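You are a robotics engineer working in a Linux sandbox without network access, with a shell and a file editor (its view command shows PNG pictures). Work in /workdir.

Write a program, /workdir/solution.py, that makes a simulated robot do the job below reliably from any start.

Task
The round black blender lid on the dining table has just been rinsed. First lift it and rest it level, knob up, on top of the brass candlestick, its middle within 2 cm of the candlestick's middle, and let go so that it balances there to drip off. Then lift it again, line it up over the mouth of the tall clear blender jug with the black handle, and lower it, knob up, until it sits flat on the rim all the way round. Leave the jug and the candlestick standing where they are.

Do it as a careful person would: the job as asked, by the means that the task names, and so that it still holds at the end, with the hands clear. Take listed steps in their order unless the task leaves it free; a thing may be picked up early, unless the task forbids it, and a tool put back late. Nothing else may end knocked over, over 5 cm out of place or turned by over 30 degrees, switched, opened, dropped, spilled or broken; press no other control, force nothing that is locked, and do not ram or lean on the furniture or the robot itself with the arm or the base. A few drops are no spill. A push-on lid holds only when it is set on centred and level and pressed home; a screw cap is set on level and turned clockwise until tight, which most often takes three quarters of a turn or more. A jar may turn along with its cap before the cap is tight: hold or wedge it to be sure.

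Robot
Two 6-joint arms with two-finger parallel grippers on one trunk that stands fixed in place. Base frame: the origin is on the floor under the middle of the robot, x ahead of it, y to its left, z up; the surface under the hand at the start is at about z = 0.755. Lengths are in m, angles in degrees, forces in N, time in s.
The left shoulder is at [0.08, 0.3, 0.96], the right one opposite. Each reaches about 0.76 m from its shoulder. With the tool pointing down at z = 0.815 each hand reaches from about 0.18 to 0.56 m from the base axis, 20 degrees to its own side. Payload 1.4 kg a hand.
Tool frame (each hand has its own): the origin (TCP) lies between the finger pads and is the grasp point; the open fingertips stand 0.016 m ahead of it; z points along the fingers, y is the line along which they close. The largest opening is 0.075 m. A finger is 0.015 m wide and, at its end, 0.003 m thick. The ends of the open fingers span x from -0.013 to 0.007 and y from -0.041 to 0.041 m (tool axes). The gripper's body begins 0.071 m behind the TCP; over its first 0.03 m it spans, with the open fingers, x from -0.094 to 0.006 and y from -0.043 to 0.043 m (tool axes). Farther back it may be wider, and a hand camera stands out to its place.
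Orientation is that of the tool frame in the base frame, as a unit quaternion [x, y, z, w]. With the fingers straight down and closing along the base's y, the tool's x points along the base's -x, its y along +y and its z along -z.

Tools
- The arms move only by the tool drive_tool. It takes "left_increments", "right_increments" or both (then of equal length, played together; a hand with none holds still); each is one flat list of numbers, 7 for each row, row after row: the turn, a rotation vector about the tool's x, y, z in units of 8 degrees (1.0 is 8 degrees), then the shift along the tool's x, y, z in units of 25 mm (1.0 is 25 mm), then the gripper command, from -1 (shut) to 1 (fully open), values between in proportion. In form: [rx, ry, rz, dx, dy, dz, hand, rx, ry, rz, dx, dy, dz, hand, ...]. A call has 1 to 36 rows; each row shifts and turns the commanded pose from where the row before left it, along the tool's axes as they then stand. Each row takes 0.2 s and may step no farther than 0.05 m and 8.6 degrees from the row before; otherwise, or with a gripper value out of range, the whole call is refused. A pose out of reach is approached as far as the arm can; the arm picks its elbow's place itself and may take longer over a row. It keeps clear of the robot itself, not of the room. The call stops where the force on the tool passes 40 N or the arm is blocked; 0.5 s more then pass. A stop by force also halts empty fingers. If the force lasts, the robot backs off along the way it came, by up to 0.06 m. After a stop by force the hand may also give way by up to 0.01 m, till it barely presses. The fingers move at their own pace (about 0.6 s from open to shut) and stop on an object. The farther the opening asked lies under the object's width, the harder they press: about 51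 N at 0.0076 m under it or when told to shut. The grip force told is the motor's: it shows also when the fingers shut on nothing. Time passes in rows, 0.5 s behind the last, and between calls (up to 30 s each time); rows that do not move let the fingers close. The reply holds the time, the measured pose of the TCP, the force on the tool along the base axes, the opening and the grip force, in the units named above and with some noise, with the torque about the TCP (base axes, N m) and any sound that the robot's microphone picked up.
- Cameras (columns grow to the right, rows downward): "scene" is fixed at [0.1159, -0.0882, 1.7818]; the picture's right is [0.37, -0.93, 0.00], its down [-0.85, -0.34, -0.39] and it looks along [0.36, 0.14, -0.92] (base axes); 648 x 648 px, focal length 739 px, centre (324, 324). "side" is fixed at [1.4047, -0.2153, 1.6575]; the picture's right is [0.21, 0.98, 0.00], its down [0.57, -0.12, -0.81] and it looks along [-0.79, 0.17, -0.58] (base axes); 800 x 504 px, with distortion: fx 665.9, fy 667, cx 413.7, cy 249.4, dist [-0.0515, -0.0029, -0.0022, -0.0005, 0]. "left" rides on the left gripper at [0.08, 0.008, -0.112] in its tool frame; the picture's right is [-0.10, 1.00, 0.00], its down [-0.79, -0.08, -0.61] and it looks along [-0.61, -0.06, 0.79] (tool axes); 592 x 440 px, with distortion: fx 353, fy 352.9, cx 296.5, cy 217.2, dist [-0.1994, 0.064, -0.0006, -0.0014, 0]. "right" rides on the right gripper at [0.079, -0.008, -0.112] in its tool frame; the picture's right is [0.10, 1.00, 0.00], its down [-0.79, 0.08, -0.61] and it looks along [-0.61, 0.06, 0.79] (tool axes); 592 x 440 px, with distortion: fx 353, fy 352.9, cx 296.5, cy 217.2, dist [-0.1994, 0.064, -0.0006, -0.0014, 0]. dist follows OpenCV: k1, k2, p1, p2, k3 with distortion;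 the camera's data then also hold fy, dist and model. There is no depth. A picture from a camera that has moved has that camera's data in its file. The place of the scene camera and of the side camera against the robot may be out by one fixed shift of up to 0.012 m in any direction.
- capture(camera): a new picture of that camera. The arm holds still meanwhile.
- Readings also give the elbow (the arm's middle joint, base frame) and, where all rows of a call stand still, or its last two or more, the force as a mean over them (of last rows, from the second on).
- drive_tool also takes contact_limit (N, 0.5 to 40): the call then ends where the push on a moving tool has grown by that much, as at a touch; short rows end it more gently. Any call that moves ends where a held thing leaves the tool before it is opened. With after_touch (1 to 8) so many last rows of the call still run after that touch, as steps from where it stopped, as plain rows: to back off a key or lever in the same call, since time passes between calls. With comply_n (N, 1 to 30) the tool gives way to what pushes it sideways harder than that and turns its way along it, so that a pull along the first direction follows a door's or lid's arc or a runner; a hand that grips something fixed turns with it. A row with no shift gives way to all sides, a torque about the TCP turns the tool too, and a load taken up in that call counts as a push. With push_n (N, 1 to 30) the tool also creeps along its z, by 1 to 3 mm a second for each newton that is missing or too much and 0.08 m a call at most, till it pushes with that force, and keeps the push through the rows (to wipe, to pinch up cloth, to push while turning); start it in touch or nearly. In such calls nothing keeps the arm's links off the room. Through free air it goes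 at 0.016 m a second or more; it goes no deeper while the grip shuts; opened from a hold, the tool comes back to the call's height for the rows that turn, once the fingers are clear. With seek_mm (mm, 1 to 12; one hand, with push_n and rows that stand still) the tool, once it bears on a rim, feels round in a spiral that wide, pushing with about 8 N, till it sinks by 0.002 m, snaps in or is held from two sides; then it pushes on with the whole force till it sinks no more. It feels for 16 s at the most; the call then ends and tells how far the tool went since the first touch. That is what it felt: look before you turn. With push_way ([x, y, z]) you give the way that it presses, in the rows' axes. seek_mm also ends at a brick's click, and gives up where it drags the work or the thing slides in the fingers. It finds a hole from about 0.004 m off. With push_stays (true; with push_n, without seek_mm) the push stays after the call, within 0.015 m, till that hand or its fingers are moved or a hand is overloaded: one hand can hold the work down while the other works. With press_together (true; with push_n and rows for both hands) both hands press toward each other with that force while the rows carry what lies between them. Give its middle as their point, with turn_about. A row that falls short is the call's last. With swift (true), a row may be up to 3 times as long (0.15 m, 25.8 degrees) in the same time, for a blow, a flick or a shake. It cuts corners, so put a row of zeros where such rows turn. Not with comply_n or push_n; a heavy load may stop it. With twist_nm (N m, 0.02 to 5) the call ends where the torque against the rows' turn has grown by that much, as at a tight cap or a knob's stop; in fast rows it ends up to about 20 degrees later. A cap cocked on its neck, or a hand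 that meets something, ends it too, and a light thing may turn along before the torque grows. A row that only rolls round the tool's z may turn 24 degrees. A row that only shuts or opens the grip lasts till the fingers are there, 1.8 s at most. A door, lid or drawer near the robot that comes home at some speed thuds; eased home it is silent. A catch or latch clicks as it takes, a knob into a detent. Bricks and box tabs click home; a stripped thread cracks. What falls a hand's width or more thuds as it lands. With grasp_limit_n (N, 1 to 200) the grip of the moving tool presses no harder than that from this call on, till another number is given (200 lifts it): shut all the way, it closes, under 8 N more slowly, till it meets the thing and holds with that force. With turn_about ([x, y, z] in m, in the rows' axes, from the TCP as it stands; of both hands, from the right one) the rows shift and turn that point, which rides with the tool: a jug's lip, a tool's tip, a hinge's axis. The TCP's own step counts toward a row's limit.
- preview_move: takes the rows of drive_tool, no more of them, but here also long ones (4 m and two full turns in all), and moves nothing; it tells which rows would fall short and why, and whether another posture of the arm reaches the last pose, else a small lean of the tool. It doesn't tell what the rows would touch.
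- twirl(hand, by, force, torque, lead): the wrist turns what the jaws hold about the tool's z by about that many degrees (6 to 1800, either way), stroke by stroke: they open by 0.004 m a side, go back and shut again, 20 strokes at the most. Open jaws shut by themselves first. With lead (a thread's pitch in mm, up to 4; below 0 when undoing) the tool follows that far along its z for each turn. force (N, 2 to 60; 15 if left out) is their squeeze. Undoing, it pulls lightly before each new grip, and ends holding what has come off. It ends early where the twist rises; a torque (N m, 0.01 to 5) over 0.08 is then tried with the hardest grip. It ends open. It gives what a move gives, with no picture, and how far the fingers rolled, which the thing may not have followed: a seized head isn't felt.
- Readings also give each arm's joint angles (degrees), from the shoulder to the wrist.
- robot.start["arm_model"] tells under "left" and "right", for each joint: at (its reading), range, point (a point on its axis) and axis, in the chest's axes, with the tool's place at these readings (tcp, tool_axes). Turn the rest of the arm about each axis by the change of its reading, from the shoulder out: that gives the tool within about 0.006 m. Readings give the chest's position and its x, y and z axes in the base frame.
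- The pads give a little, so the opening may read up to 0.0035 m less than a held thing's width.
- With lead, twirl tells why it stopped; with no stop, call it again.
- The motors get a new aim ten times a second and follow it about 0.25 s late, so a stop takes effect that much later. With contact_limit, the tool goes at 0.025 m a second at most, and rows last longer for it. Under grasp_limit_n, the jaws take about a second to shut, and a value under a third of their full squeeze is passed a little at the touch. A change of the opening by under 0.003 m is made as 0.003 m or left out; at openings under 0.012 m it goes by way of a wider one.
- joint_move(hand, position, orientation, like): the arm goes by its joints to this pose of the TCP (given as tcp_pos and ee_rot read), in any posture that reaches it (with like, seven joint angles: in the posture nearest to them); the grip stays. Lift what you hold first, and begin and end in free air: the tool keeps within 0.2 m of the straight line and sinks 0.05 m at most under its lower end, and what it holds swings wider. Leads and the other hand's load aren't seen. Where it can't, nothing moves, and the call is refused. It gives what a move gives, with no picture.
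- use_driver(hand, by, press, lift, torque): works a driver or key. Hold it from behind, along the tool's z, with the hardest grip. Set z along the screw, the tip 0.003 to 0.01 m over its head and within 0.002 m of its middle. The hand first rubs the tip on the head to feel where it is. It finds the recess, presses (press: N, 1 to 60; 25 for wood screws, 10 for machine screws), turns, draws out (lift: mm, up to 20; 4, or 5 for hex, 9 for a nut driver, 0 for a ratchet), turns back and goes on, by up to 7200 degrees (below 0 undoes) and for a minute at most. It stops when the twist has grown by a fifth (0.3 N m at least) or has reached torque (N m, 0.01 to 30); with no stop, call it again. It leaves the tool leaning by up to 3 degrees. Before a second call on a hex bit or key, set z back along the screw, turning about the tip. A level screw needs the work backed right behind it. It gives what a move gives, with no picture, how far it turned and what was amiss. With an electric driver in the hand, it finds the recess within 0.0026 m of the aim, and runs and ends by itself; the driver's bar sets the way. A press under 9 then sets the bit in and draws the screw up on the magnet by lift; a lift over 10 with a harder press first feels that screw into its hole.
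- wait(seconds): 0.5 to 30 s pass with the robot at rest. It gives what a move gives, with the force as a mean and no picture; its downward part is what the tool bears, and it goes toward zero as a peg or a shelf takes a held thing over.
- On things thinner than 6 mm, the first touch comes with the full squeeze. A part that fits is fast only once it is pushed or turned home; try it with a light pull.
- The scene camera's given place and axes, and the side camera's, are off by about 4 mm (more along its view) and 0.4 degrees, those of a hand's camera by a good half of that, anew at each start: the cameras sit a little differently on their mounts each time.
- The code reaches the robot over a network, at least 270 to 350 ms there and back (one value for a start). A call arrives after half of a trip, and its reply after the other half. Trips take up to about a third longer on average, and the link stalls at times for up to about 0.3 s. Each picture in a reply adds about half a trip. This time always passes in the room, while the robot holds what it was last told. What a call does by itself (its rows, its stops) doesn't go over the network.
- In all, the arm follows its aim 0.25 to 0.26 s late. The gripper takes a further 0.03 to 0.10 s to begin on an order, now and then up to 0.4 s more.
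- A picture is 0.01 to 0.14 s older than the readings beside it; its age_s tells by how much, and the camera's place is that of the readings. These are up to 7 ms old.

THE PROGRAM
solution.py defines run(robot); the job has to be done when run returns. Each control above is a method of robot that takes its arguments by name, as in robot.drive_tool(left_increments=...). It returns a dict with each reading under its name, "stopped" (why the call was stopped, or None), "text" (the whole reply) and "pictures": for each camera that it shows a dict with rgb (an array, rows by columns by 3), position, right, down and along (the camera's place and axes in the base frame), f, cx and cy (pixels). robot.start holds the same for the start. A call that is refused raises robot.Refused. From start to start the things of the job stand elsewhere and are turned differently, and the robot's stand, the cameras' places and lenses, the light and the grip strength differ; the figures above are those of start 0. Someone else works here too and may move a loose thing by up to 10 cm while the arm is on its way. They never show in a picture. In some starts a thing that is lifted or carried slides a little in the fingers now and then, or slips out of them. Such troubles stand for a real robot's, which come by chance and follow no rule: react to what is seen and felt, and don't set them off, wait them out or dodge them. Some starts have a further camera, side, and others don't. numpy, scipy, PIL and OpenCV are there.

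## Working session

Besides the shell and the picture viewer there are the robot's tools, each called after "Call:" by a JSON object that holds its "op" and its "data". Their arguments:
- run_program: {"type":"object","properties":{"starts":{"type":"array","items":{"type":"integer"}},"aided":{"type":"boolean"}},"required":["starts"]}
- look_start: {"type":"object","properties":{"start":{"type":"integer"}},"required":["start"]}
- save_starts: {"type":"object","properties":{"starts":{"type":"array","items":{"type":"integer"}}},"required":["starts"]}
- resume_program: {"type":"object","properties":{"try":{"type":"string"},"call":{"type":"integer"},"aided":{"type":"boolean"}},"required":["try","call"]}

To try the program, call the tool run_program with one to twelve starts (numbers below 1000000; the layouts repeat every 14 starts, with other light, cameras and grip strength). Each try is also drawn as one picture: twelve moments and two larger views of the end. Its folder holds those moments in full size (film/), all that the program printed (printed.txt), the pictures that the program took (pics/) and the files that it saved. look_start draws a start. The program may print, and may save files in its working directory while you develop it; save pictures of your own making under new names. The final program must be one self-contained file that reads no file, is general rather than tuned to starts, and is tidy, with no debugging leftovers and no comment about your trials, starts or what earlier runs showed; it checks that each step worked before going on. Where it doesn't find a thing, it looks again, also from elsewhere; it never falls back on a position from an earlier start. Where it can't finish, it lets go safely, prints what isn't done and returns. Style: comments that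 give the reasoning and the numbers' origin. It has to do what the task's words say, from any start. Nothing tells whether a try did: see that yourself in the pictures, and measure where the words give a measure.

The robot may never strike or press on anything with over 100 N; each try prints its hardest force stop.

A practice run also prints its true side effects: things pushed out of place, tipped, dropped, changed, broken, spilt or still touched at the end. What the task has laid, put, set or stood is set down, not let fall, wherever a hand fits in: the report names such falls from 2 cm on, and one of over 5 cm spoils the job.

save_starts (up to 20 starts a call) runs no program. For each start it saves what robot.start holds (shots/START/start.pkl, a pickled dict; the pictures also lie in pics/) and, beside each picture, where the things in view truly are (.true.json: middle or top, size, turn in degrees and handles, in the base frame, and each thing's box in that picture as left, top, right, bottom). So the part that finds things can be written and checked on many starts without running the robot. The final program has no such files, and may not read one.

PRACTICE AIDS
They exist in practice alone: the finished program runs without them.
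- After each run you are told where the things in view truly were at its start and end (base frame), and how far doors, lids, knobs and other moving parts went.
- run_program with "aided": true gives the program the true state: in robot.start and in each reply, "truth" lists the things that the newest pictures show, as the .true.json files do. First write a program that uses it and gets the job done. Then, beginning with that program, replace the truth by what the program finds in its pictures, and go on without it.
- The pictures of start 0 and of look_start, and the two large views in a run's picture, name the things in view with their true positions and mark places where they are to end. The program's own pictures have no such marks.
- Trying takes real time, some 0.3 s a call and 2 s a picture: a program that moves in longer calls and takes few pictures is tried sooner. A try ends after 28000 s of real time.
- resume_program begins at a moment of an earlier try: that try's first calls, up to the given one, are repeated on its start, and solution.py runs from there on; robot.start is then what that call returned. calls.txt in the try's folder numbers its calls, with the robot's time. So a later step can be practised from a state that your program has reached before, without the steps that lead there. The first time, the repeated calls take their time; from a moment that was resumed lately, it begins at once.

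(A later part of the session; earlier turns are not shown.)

```bash
cd /workdir; cut -c1-170 runs/011_start8/lines.txt; for s in 5 7; do echo; awk '$1>=10 && $1<=22' runs/011_start$s/lines.txt | cut -c1-190; done
```

```text
1 3s   travel right err [0.7, -0.8, -0.6] [0.0, 0.1, -0.0] F [2.9, -1.4, 1.7]
2 7s   travel left err [0.8, -0.5, 0.1] [0.0, -0.1, 0.0] F [2.1, 0.5, 2.1]
3 7s note lid 0.57 [0.519, -0.224, 0.755] err [-7.5, 1.9, 0.5] 
3 7s note candlestick 0.65 [0.387, 0.089, 0.755] err [-6.5, 2.6, -0.0] 
3 7s note jug 0.52 [0.615, 0.084, 0.755] err [-6.7, 3.3, -0.0] [168, 172]
3 7s SURVEY under None
3 7s PLAN [0.52, -0.22, 0.76] [0.39, 0.09, 0.84] ('right', 38, 9, 50, 0, 0)
4 12s   travel right err [-2.4, -2.0, 0.6] [0.2, 0.2, -0.1] F [-3.9, -0.9, 0.5]
6 12s own right 0.59 tcp [-101.8, 3.8, 106.2] th 40.0 roll -1.3 dev [-0.5, -2.9, -7.5] w 0.075 true [0.526, -0.226, 0.755] 0
7 17s   step right err [-0.2, 1.8, -1.3] [-0.5, -0.0, 0.2] F [-4.8, -0.6, 0.2]
8 17s own right 0.59 tcp [-8.6, 0.9, 72.5] th 40.2 roll -0.5 dev [2.2, 1.2, 0.3] w 0.075 true [0.526, -0.226, 0.755] 0
9 19s   step right err [0.8, 0.8, 1.1] [0.4, -0.0, 0.1] F [-1.0, 0.8, 3.7]
10 19s own right 0.57 tcp [-4.8, 0.3, 55.8] th 40.2 roll 0.2 dev [-0.3, 0.5, -0.3] w 0.075 true [0.526, -0.226, 0.755] 0
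11 22s   step right err [-0.5, -0.4, -0.5] [0.0, 0.0, -0.1] F [0.3, 0.0, 2.3]
12 22s own right 0.55 tcp [-6.3, -0.1, 44.2] th 39.9 roll 0.1 dev [-0.0, -0.1, -0.5] w 0.075 true [0.526, -0.226, 0.755] 0
16 28s own right 0.58 tcp [-6.0, -0.0, 43.7] th 40.2 roll 0.1 dev [-0.5, -0.2, 0.5] w 0.0503 true [0.526, -0.226, 0.794] 0
16 28s PICKED shift [4.2, -2.6, -4.3]
18 34s   travel right err [-1.4, 0.4, -0.1] [0.1, -0.0, 0.1] F [-3.8, -5.5, -2.2]
19 40s WATCH left [0.295, 0.213, 0.937] [-53.0]
20 40s own right 0.56 tcp [-6.6, -0.1, 44.3] th 39.8 roll -0.2 dev [0.4, 0.9, -0.5] w 0.0503 true [0.391, 0.094, 0.881] 1
22 40s gauge 0.59 0.63 [1.09] new 0.71 est [-2.6, 9.0, 41.7] t0.5 [-0.1, 0.5] dev [-2.6, 9.0, -3.3] | err [-0.6, 1.0, 1.2] t 1
23 46s   step right err [0.2, 1.0, 1.9] [0.1, -0.2, 0.0] F [0.0, 0.3, 1.3]
25 46s gauge 0.53 0.63 [1.05]  est [-1.2, 1.4, 23.4] t0.5 [-0.2, 0.5] dev [-1.6, 0.3, -0.3] | err [-0.2, 0.4, 0.9] t 1
26 49s   step right err [-1.3, -0.8, 0.2] [-0.1, 0.0, -0.2] F [0.0, 0.7, 0.8]
28 49s gauge 0.55 0.65 [0.71]  est [-1.2, -1.2, 8.3] t0.7 [-0.3, 0.6] dev [0.1, -0.3, 0.1] | err [-0.2, 0.8, 0.8] t 1
29 53s   step right err [1.4, 1.7, 2.3] [0.3, -0.3, 0.3] F [-0.4, -0.8, 1.1]
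31 53s gauge 0.56 0.62 [0.73]  est [1.5, 1.8, 8.9] t0.7 [-0.6, 0.4] dev [-0.1, -0.2, -1.4] | err [-0.5, 0.8, 0.4] t 1
32 56s   step right err [-0.5, -2.0, -3.3] [-0.4, 0.4, -0.1] F [0.9, 1.1, 2.3]
34 56s gauge 0.54 0.64 [0.72]  est [-0.5, -1.6, 6.5] t1.2 [-0.9, 0.8] dev [0.3, 0.7, 1.9] | err [0.5, 0.4, 1.0] t 1
35 59s   step right err [-0.5, 1.3, 3.1] [0.2, -0.3, 0.1] F [-0.7, -0.4, 2.4]
37 59s gauge 0.51 0.65 [0.7]  est [1.1, 0.2, 1.1] t0.9 [-0.8, 0.4] dev [1.4, -1.3, -0.1] | err [0.1, 1.2, 0.6] t 1
40 67s LET GO
41 72s   travel right err [-2.3, 0.5, -1.8] [0.2, 0.4, -0.3] F [-1.0, 1.9, -3.5]
42 78s   travel left err [1.3, -0.1, 1.2] [-0.0, -0.2, -0.6] F [-1.6, -1.9, -2.6]
43 78s note lid 0.57 [0.387, 0.089, 0.84] err [-6.5, 3.7, 0.5] 
43 78s note jug 0.52 [0.615, 0.084, 0.755] err [-6.7, 3.3, -0.0] [168, 172]
43 78s SURVEY under candlestick
43 78s PLAN [0.39, 0.09, 0.84] [0.62, 0.08, 0.96] ('left', 56, -49, -22, -16, -1)
44 86s   travel left err [-1.6, -0.4, -0.2] [0.0, 0.2, 0.1] F [-0.9, 0.9, 1.4]
46 86s own left 0.57 tcp [-92.6, 0.3, 59.4] th 53.6 roll -4.2 dev [0.8, 3.0, 16.6] w 0.075 true [0.394, 0.085, 0.84] 0
47 91s   step left err [1.0, 0.1, -0.9] [0.0, 0.0, 0.0] F [-2.9, 2.7, -0.8]
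48 91s own left 0.59 tcp [-7.6, 0.1, 70.5] th 53.2 roll 0.6 dev [1.4, -1.9, 1.3] w 0.075 true [0.394, 0.085, 0.84] 0
49 93s   step left err [1.4, 0.1, 0.6] [0.0, -0.2, -0.1] F [0.1, 0.2, 1.8]
50 93s own left 0.54 tcp [-4.6, -0.7, 53.6] th 53.6 roll 0.2 dev [0.9, 1.7, -0.3] w 0.075 true [0.394, 0.085, 0.84] 0
51 95s   step left err [-1.2, -1.1, -0.5] [0.1, 0.1, 0.0] F [0.2, -0.3, 2.0]
52 95s own left 0.57 tcp [-5.9, -1.1, 42.3] th 53.1 roll 0.2 dev [-0.4, -0.4, -0.0] w 0.075 true [0.394, 0.085, 0.84] 0
56 101s own left 0.57 tcp [-5.8, -0.4, 42.1] th 53.4 roll 0.0 dev [-0.7, -0.2, 0.2] w 0.0494 true [0.392, 0.086, 0.881] 0
56 101s PICKED shift [7.5, -7.0, 12.0]
58 107s   travel left err [0.6, -0.2, -1.4] [0.2, 0.3, -0.2] F [-13.7, 4.6, -8.7]
59 114s WATCH right [0.531, -0.107, 1.016] [64.0]
60 114s own left 0.61 tcp [-5.5, -0.3, 41.9] th 53.5 roll 0.1 dev [-0.4, 0.0, 0.2] w 0.0494 true [0.623, 0.077, 1.003] 1
62 114s gauge 0.49 0.65 [1.12] new 0.55 est [2.5, -2.6, 40.3] t1.4 [1.3, 0.3] dev [2.5, -2.6, -4.7] | err [1.3, 0.5, -3.2] t 1
63 119s   step left err [-1.8, 0.3, -2.5] [-0.2, 0.2, 0.0] F [1.5, -0.4, -0.7]
65 119s gauge 0.54 0.69 [0.91]  est [-2.5, 1.3, 18.4] t1.8 [-0.3, -1.7] dev [-0.5, 1.0, 0.7] | err [0.4, 1.4, -1.1] t 1
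66 123s   step left err [0.3, -0.5, 6.4] [0.3, -0.6, 0.2] F [9.4, -4.3, 2.2]
68 123s gauge 0.54 0.66 [1.0]  est [0.4, -1.3, 14.1] t0.6 [-0.6, -0.1] dev [-0.4, -1.0, -0.4] | err [1.3, -0.2, -0.4] t 1
69 126s   step left err [-0.7, -0.1, -4.2] [0.1, 0.5, 0.0] F [6.6, -2.0, -1.0]
71 126s gauge 0.53 0.66 [1.11]  est [-1.0, -0.2, 3.9] t0.3 [-0.2, -0.3] dev [0.1, -0.2, 0.1] | err [0.9, -0.1, -0.6] t 1
72 129s   step left err [1.2, 0.2, -0.9] [-0.2, -0.4, -0.1] F [1.3, -0.8, 2.2]
74 129s gauge 0.58 0.69 [1.12]  est [1.4, -0.1, -10.7] t0.8 [-0.7, 0.2] dev [-0.1, -0.2, 1.2] | err [0.2, -0.0, -0.2] t 1
75 132s   step left err [1.5, -0.4, 4.6] [-0.4, -1.1, 0.1] F [6.2, -3.3, 1.4]
77 132s gauge 0.58 0.69 [1.03]  est [2.8, -0.3, -10.4] t1.7 [-1.6, 0.4] dev [0.5, 0.4, -1.1] | err [0.6, -0.2, -0.9] t 2
80 141s LET GO
82 141s gauge 0.64 0.62 []  est [2.2, -0.0, -12.6] t0.6 [0.3, -0.5] dev [2.2, -0.0, -0.6] | err [0.0, 0.1, -0.1] t 0
83 149s   travel right err [0.7, -1.2, 1.4] [0.0, -0.2, 0.1] F [-0.6, 1.5, 0.1]
84 153s   travel left err [0.2, -2.1, -1.1] [-0.3, -0.3, -0.2] F [-0.7, -2.5, -1.9]
85 153s note lid 0.53 [0.617, 0.086, 0.948] err [-7.1, 4.6, 0.5] 
85 153s note candlestick 0.65 [0.387, 0.089, 0.755] err [-6.4, 2.6, -0.0] 
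85 153s SURVEY under jug

10 19s own right 0.54 tcp [-6.5, 0.1, 52.8] th 37.9 roll -0.3 dev [-0.3, 0.3, -0.4] w 0.0749 true [0.481, -0.209, 0.755] 0
11 21s   step right err [1.7, 0.6, 1.9] [0.0, -0.4, 0.0] F [-0.1, -0.9, 3.7]
12 21s own right 0.54 tcp [-3.6, 0.1, 46.9] th 38.2 roll -0.3 dev [-0.6, -0.1, -0.5] w 0.0749 true [0.481, -0.209, 0.755] 0
16 27s own right 0.23 tcp [23.9, 20.9, 57.7] th 47.8 roll 4.2 dev [-30.6, -32.1, -3.6] w 0.0409 true [0.481, -0.209, 0.755] 0
16 27s SETBACK the lid slipped in the fingers
17 29s STOP stopped in row 1 (right hand): the held thing left the tool; the commanded pose is now the measured one
20 35s LET GO
21 39s   travel right err [-2.2, 1.4, -0.8] [-0.1, 0.6, 0.0] F [-1.8, 0.4, -0.7]
22 39s note lid 0.60 [0.484, -0.21, 0.755] err [3.0, -0.8, 0.5] 
22 39s note candlestick 0.66 [0.465, 0.068, 0.755] err [5.7, -0.1, -0.0] 
22 39s note jug 0.52 [0.638, 0.035, 0.755] err [4.3, 0.5, -0.0] [308]
22 39s SURVEY under None
22 39s PLAN [0.48, -0.21, 0.76] [0.46, 0.07, 0.84] ('right', 38, 12, 43, 0, 0)

10 20s own right 0.55 tcp [-5.5, 2.7, 54.6] th 36.1 roll 0.2 dev [0.9, -2.6, 0.6] w 0.075 true [0.606, -0.109, 0.755] 0
11 22s   step right err [0.6, -0.6, -0.3] [-0.2, 0.1, -0.1] F [2.9, 2.1, 2.6]
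12 22s own right 0.51 tcp [-6.2, -0.3, 44.6] th 36.5 roll -0.2 dev [0.2, -0.2, -0.5] w 0.075 true [0.606, -0.109, 0.755] 0
15 28s STOP stopped in row 5 (right hand): the held thing left the tool; the commanded pose is now the measured one
15 28s SETBACK stopped in row 5 (right hand): the held thing left the tool; the commanded pose is now the measured one
19 35s LET GO
20 40s   travel right err [-0.4, 0.0, 1.5] [0.1, 0.2, -0.3] F [2.4, 1.1, 0.6]
21 40s note lid 0.68 [0.601, -0.114, 0.755] err [-3.5, -4.3, 0.5] 
21 40s note candlestick 0.65 [0.413, -0.008, 0.755] err [-1.7, -5.5, -0.0] 
21 40s note jug 0.58 [0.589, 0.175, 0.755] err [-3.8, -7.1, -0.0] [40, 44]
21 40s SURVEY under None
21 40s PLAN [0.6, -0.11, 0.76] [0.41, -0.01, 0.84] ('right', 38, 19, 39, 0, 0)
22 46s   travel right err [1.2, 1.2, 2.4] [0.1, -0.5, -0.2] F [-3.7, -1.6, 0.9]
```

View /workdir/runs/011_start5/film.png

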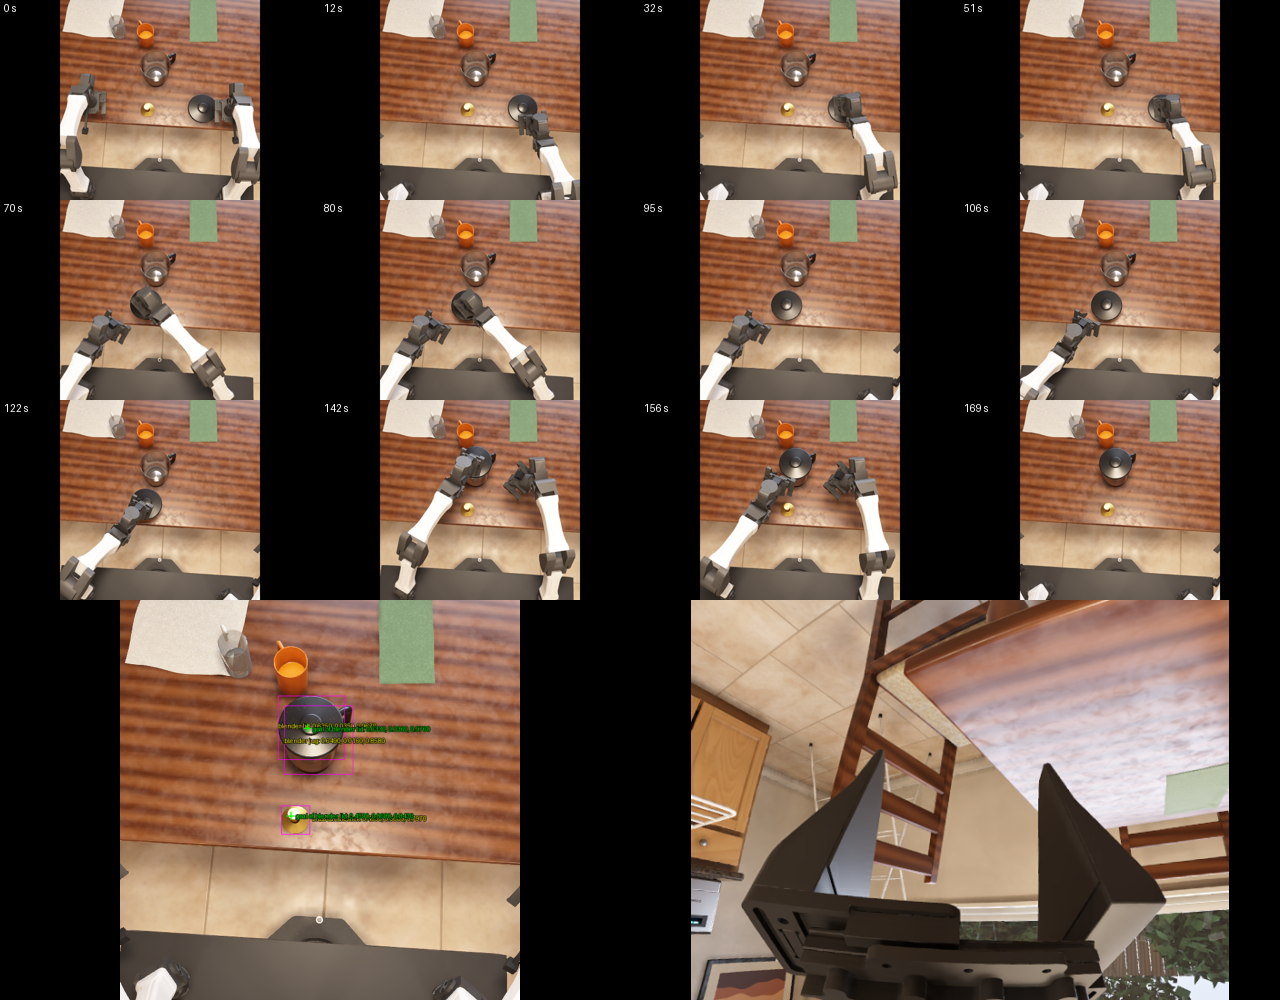

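Call:
{"op": "run_program", "data": {"starts": [10,11,12,13,14,15], "aided": true}}

```text
start 10: the program ran to its end; ended at 445 s after 242 calls; force stops 0; side effects: none; picture: runs/012_start10/film.png
truly, at the start (base frame, m): blender lid middle [0.583, -0.1, 0.774], turned -1.0 degrees; brass candlestick middle [0.485, 0.213, 0.797], turned 96.0 degrees; blender jug middle [0.667, 0.153, 0.858], turned 98.0 degrees
truly, at the end (base frame, m): blender lid middle [0.672, 0.128, 0.967], turned 23.0 degrees; brass candlestick middle [0.485, 0.213, 0.797], turned 96.0 degrees; blender jug middle [0.667, 0.153, 0.858], turned 98.0 degrees
setback 14 25s the lid is not where it was seen
setback 27 52s the lid is not where it was seen
setback 42 80s the lid is not where it was seen
setback 59 111s the lid is not where it was seen
setback 77 145s stopped in row 5 (left hand): the held thing left the tool; the commanded pose is now the measured one
setback 94 176s the lid is not where it was seen
setback 107 202s the lid is not where it was seen
setback 120 228s the lid is not where it was seen
setback 133 255s the lid is not where it was seen
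setback 148 283s the lid is not where it was seen
on candlestick [3.0, 0.0, 84.5] 0
on jug [1.7, -1.2, 192.5] 0

start 11: the program ran to its end; ended at 168 s after 85 calls; force stops 0; side effects: none; picture: runs/012_start11/film.png
truly, at the start (base frame, m): blender lid middle [0.506, -0.148, 0.774], turned -119.0 degrees; brass candlestick middle [0.368, 0.206, 0.797], turned 58.0 degrees; blender jug middle [0.566, 0.236, 0.858], turned 25.0 degrees
truly, at the end (base frame, m): blender lid middle [0.545, 0.225, 0.967], turned -79.0 degrees; brass candlestick middle [0.368, 0.206, 0.797], turned 58.0 degrees; blender jug middle [0.566, 0.236, 0.858], turned 25.0 degrees
setback 6 13s the lid is not where it was seen
on candlestick [5.0, 1.0, 84.5] 0
on jug [0.8, -0.9, 192.5] 0

start 12: the program ran to its end; ended at 147 s after 82 calls; force stops 0; side effects: none; picture: runs/012_start12/film.png
truly, at the start (base frame, m): blender lid middle [0.617, -0.105, 0.774], turned 31.0 degrees; brass candlestick middle [0.438, 0.113, 0.797], turned -52.0 degrees; blender jug middle [0.632, 0.152, 0.858], turned 167.0 degrees
truly, at the end (base frame, m): blender lid middle [0.657, 0.147, 0.967], turned 74.0 degrees; brass candlestick middle [0.438, 0.113, 0.797], turned -52.0 degrees; blender jug middle [0.632, 0.152, 0.858], turned 167.0 degrees
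on candlestick [5.0, 2.0, 84.5] 0
on jug [1.6, 0.4, 192.5] 0

start 13: the program ran to its end; ended at 148 s after 84 calls; force stops 0; side effects: none; picture: runs/012_start13/film.png
truly, at the start (base frame, m): blender lid middle [0.573, -0.15, 0.774], turned 86.0 degrees; brass candlestick middle [0.419, 0.21, 0.797], turned 16.0 degrees; blender jug middle [0.63, 0.2, 0.858], turned 29.0 degrees
truly, at the end (base frame, m): blender lid middle [0.606, 0.19, 0.967], turned 125.0 degrees; brass candlestick middle [0.419, 0.21, 0.797], turned 16.0 degrees; blender jug middle [0.63, 0.2, 0.858], turned 29.0 degrees
on candlestick [4.0, 0.0, 84.5] 0
on jug [-3.0, 1.6, 192.5] 0

start 14: the program ran to its end; ended at 154 s after 87 calls; force stops 0; side effects: none; picture: runs/012_start14/film.png
truly, at the start (base frame, m): blender lid middle [0.513, -0.194, 0.774], turned 35.0 degrees; brass candlestick middle [0.457, 0.251, 0.797], turned -169.0 degrees; blender jug middle [0.55, 0.035, 0.858], turned -66.0 degrees
truly, at the end (base frame, m): blender lid middle [0.542, 0.056, 0.967], turned 55.0 degrees; brass candlestick middle [0.457, 0.251, 0.797], turned -169.0 degrees; blender jug middle [0.55, 0.035, 0.858], turned -66.0 degrees
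on candlestick [5.0, 1.0, 84.5] 0
on jug [1.8, -0.9, 192.5] 0

start 15: the program ran to its end; ended at 207 s after 110 calls; force stops 0; side effects: none; picture: runs/012_start15/film.png
truly, at the start (base frame, m): blender lid middle [0.459, -0.171, 0.774], turned 3.0 degrees; brass candlestick middle [0.379, 0.234, 0.797], turned -87.0 degrees; blender jug middle [0.514, 0.156, 0.858], turned 86.0 degrees; juice jug middle [0.797, 0.16, 0.82], turned 30.0 degrees; sparkling water jug middle [0.837, 0.31, 0.82], turned 30.0 degrees
truly, at the end (base frame, m): blender lid middle [0.513, 0.131, 0.967], turned 14.0 degrees; brass candlestick middle [0.379, 0.234, 0.797], turned -87.0 degrees; blender jug middle [0.514, 0.156, 0.858], turned 86.0 degrees
setback 8 19s the lid is not where it was seen
setback 29 58s stopped in row 6 (left hand): the held thing left the tool; the commanded pose is now the measured one
on candlestick [3.0, 1.0, 84.5] 0
on jug [0.7, -1.1, 192.5] 0
```

```bash
cd /workdir; grep -E 'own|SETBACK|PLAN' runs/012_start10/lines.txt | cut -c1-170 | head -75
```

```text
3 7s PLAN [0.58, -0.1, 0.76] [0.49, 0.21, 0.84] ('left', 50, -37, -11, 0, 0)
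6 14s own left 0.46 tcp [-96.7, 2.2, 83.1] th 51.2 roll -0.9 dev [-1.7, 2.3, -8.4] w 0.0749 true [0.583, -0.1, 0.755] 0
8 19s own left 0.57 tcp [-7.3, -3.2, 71.5] th 51.9 roll -0.3 dev [3.4, 2.4, 2.9] w 0.0749 true [0.583, -0.1, 0.755] 0
10 21s own left 0.49 tcp [-7.1, -3.5, 51.7] th 51.3 roll 0.3 dev [2.1, 2.1, -0.8] w 0.0749 true [0.583, -0.1, 0.755] 0
12 23s own left 0.50 tcp [-5.0, -2.1, 54.0] th 51.6 roll 0.1 dev [-0.0, 0.5, 0.2] w 0.0749 true [0.583, -0.1, 0.755] 0
14 25s own left 0.35 tcp [-11.7, -0.3, 48.8] th 53.7 roll -2.0 dev [5.4, -0.1, -6.2] w 0.0749 true [0.583, -0.1, 0.755] 0
14 25s SETBACK the lid is not where it was seen
18 35s PLAN [0.58, -0.1, 0.76] [0.49, 0.21, 0.84] ('left', 50, -37, -11, 0, 0)
21 43s own left 0.47 tcp [-95.7, 1.2, 84.0] th 51.7 roll -1.0 dev [-1.1, 2.0, -8.1] w 0.0749 true [0.583, -0.1, 0.755] 0
23 48s own left 0.57 tcp [-7.5, -3.1, 71.5] th 52.2 roll -0.7 dev [3.0, 2.6, 2.5] w 0.0749 true [0.583, -0.1, 0.755] 0
25 50s own left 0.48 tcp [-6.2, -1.2, 53.3] th 52.0 roll 0.4 dev [1.6, 2.5, -1.0] w 0.0749 true [0.583, -0.1, 0.755] 0
27 52s own left 0.37 tcp [-7.0, -2.1, 44.3] th 54.1 roll 1.6 dev [-0.6, -0.1, -1.2] w 0.0749 true [0.583, -0.1, 0.755] 0
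27 52s SETBACK the lid is not where it was seen
31 62s PLAN [0.58, -0.1, 0.76] [0.49, 0.21, 0.84] ('left', 50, -37, -11, 0, 0)
34 69s own left 0.47 tcp [-96.1, 0.7, 86.3] th 51.6 roll -1.3 dev [-1.3, 2.1, -8.3] w 0.0749 true [0.583, -0.1, 0.755] 0
36 74s own left 0.57 tcp [-5.5, -4.9, 71.0] th 52.3 roll -0.3 dev [3.6, 2.8, 2.8] w 0.0749 true [0.583, -0.1, 0.755] 0
38 76s own left 0.48 tcp [-7.2, -3.8, 55.0] th 52.0 roll 0.3 dev [1.7, 2.4, -0.5] w 0.0749 true [0.583, -0.1, 0.755] 0
40 78s own left 0.48 tcp [-5.8, 0.6, 51.6] th 51.9 roll 0.3 dev [0.1, -0.2, -0.4] w 0.0749 true [0.583, -0.1, 0.755] 0
42 80s own left 0.36 tcp [-12.4, -2.0, 47.2] th 53.7 roll -1.7 dev [5.0, -1.6, -4.8] w 0.0749 true [0.583, -0.1, 0.755] 0
42 80s SETBACK the lid is not where it was seen
46 90s PLAN [0.58, -0.1, 0.76] [0.49, 0.21, 0.84] ('left', 50, -37, -11, 0, 0)
49 98s own left 0.46 tcp [-96.9, -0.2, 84.9] th 51.5 roll -1.0 dev [-1.4, 2.0, -8.2] w 0.0749 true [0.583, -0.1, 0.755] 0
51 103s own left 0.57 tcp [-6.5, -5.3, 72.1] th 52.3 roll -0.4 dev [3.5, 2.8, 2.6] w 0.0749 true [0.583, -0.1, 0.755] 0
53 105s own left 0.46 tcp [-6.1, -4.3, 53.3] th 52.2 roll 0.3 dev [1.9, 2.4, -0.8] w 0.0749 true [0.583, -0.1, 0.755] 0
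55 107s own left 0.48 tcp [-5.8, 1.3, 52.8] th 51.7 roll 0.3 dev [0.2, -0.1, 0.3] w 0.0749 true [0.583, -0.1, 0.755] 0
57 109s own left 0.45 tcp [-5.4, 1.2, 46.1] th 52.1 roll 0.4 dev [-1.1, -0.8, -0.4] w 0.0749 true [0.583, -0.1, 0.755] 0
59 111s own left 0.38 tcp [-9.8, 1.7, 42.9] th 55.4 roll 1.7 dev [-2.0, -2.2, -3.0] w 0.0749 true [0.583, -0.1, 0.755] 0
59 111s SETBACK the lid is not where it was seen
63 121s PLAN [0.58, -0.1, 0.76] [0.49, 0.21, 0.84] ('left', 50, -37, -11, 0, 0)
66 128s own left 0.48 tcp [-96.0, -0.7, 85.8] th 51.6 roll -1.3 dev [-1.2, 1.8, -7.3] w 0.0749 true [0.583, -0.1, 0.755] 0
68 133s own left 0.57 tcp [-6.9, -5.7, 71.9] th 52.3 roll -0.6 dev [3.6, 3.1, 1.7] w 0.0749 true [0.583, -0.1, 0.755] 0
70 135s own left 0.47 tcp [-6.3, -3.9, 52.2] th 52.0 roll 0.6 dev [1.6, 2.4, -0.5] w 0.0749 true [0.583, -0.1, 0.755] 0
72 137s own left 0.49 tcp [-5.9, 1.1, 52.5] th 51.6 roll 0.2 dev [0.2, -0.2, -0.6] w 0.0749 true [0.583, -0.1, 0.755] 0
74 139s own left 0.44 tcp [-4.7, 0.9, 44.6] th 52.3 roll 0.3 dev [-1.2, -1.5, 0.1] w 0.0749 true [0.583, -0.1, 0.755] 0
77 145s SETBACK stopped in row 5 (left hand): the held thing left the tool; the commanded pose is now the measured one
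83 158s PLAN [0.58, -0.1, 0.76] [0.49, 0.21, 0.84] ('left', 50, -37, -11, 0, 1)
86 165s own left 0.47 tcp [-97.2, 5.7, 83.0] th 51.6 roll -1.1 dev [-5.0, -2.3, -4.5] w 0.0749 true [0.581, -0.096, 0.755] 0
88 170s own left 0.56 tcp [-7.1, -5.1, 69.1] th 52.3 roll -0.5 dev [3.2, 2.8, 2.1] w 0.0749 true [0.581, -0.096, 0.755] 0
90 172s own left 0.46 tcp [-6.3, -4.9, 53.2] th 51.9 roll 0.2 dev [2.2, 2.4, 0.4] w 0.0749 true [0.581, -0.096, 0.755] 0
92 174s own left 0.48 tcp [-4.5, 0.8, 52.7] th 51.9 roll 0.1 dev [-0.1, -0.2, -0.3] w 0.0749 true [0.581, -0.096, 0.755] 0
94 176s own left 0.37 tcp [-10.1, 1.0, 45.9] th 55.9 roll 1.2 dev [-2.0, -1.9, -4.5] w 0.0749 true [0.581, -0.096, 0.755] 0
94 176s SETBACK the lid is not where it was seen
98 186s PLAN [0.58, -0.1, 0.76] [0.49, 0.21, 0.84] ('left', 50, -37, -11, 0, 1)
101 194s own left 0.47 tcp [-96.3, 7.2, 82.8] th 51.6 roll -1.0 dev [-5.0, -2.1, -4.8] w 0.0749 true [0.581, -0.096, 0.755] 0
103 198s own left 0.56 tcp [-7.6, -4.4, 69.5] th 52.3 roll -0.4 dev [3.3, 2.6, 2.5] w 0.0749 true [0.581, -0.096, 0.755] 0
105 200s own left 0.47 tcp [-6.4, -4.0, 52.6] th 51.3 roll 0.1 dev [2.3, 2.2, -0.2] w 0.0749 true [0.581, -0.096, 0.755] 0
107 202s own left 0.34 tcp [-4.2, 0.9, 52.3] th 49.9 roll -0.8 dev [-0.4, -0.3, 0.9] w 0.0749 true [0.581, -0.096, 0.755] 0
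107 202s SETBACK the lid is not where it was seen
111 212s PLAN [0.58, -0.1, 0.76] [0.49, 0.21, 0.84] ('left', 50, -37, -11, 0, 1)
114 220s own left 0.48 tcp [-95.2, 9.0, 83.9] th 51.7 roll -1.2 dev [-5.1, -2.1, -4.5] w 0.0749 true [0.581, -0.096, 0.755] 0
116 224s own left 0.56 tcp [-8.2, -4.0, 70.2] th 52.3 roll -0.5 dev [3.4, 2.3, 2.4] w 0.0749 true [0.581, -0.096, 0.755] 0
118 226s own left 0.48 tcp [-4.2, -3.4, 56.8] th 52.8 roll 0.3 dev [2.1, 3.1, -0.1] w 0.0749 true [0.581, -0.096, 0.755] 0
120 228s own left 0.33 tcp [-11.5, 0.2, 54.5] th 55.5 roll -1.7 dev [0.2, 0.3, -5.1] w 0.0749 true [0.581, -0.096, 0.755] 0
120 228s SETBACK the lid is not where it was seen
124 238s PLAN [0.58, -0.1, 0.76] [0.49, 0.21, 0.84] ('left', 50, -37, -11, 0, 1)
127 246s own left 0.47 tcp [-97.6, 3.2, 81.7] th 51.3 roll -1.3 dev [-4.8, -2.5, -4.5] w 0.0749 true [0.581, -0.096, 0.755] 0
129 251s own left 0.56 tcp [-7.7, -4.9, 70.4] th 52.1 roll -0.7 dev [3.0, 2.4, 2.7] w 0.0749 true [0.581, -0.096, 0.755] 0
131 253s own left 0.47 tcp [-4.0, -4.2, 54.6] th 52.3 roll 0.3 dev [2.4, 2.9, -0.2] w 0.0749 true [0.581, -0.096, 0.755] 0
133 255s own left 0.38 tcp [-8.9, -1.2, 49.8] th 53.6 roll 1.3 dev [-0.9, -0.1, -0.7] w 0.0749 true [0.581, -0.096, 0.755] 0
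133 255s SETBACK the lid is not where it was seen
137 265s PLAN [0.58, -0.1, 0.76] [0.49, 0.21, 0.84] ('left', 50, -37, -11, 0, 1)
140 272s own left 0.46 tcp [-96.9, 8.2, 82.0] th 51.4 roll -1.3 dev [-5.3, -2.2, -4.8] w 0.0749 true [0.581, -0.096, 0.755] 0
142 277s own left 0.56 tcp [-7.9, -4.3, 69.8] th 52.3 roll -0.6 dev [3.3, 2.6, 2.6] w 0.0749 true [0.581, -0.096, 0.755] 0
144 279s own left 0.47 tcp [-4.3, -3.7, 54.4] th 52.3 roll 0.3 dev [2.1, 2.2, -0.0] w 0.0749 true [0.581, -0.096, 0.755] 0
146 281s own left 0.47 tcp [-7.6, -2.4, 49.1] th 51.3 roll 0.2 dev [0.9, -0.2, 0.7] w 0.0749 true [0.581, -0.096, 0.755] 0
148 283s own left 0.33 tcp [-1.2, 1.4, 49.8] th 51.4 roll -0.3 dev [-1.3, 0.5, 0.4] w 0.0749 true [0.581, -0.096, 0.755] 0
148 283s SETBACK the lid is not where it was seen
152 293s PLAN [0.58, -0.1, 0.76] [0.49, 0.21, 0.84] ('left', 50, -37, -11, 0, 1)
155 300s own left 0.46 tcp [-96.9, 4.9, 82.6] th 51.8 roll -1.3 dev [-4.9, -2.3, -4.5] w 0.0749 true [0.581, -0.096, 0.755] 0
157 305s own left 0.54 tcp [-9.0, -4.3, 68.0] th 52.4 roll -0.2 dev [3.1, 2.5, 2.1] w 0.0749 true [0.581, -0.096, 0.755] 0
159 307s own left 0.46 tcp [-8.3, -4.6, 50.5] th 51.2 roll 0.4 dev [2.2, 2.4, -0.4] w 0.0749 true [0.581, -0.096, 0.755] 0
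161 309s own left 0.48 tcp [-6.3, 0.2, 52.2] th 51.2 roll 0.2 dev [-0.2, -0.2, 0.1] w 0.0749 true [0.581, -0.096, 0.755] 0
163 311s own left 0.45 tcp [-5.7, -0.1, 44.6] th 51.4 roll 0.1 dev [-0.0, -0.3, -0.2] w 0.0749 true [0.581, -0.096, 0.755] 0
167 317s own left 0.55 tcp [-5.8, -0.1, 44.3] th 51.6 roll -0.0 dev [0.0, 0.1, 0.3] w 0.0508 true [0.58, -0.094, 0.792] 1
171 330s own left 0.57 tcp [-5.5, -0.3, 44.0] th 52.0 roll 0.4 dev [-0.6, 0.0, 0.3] w 0.0508 true [0.493, 0.213, 0.893] 1
```

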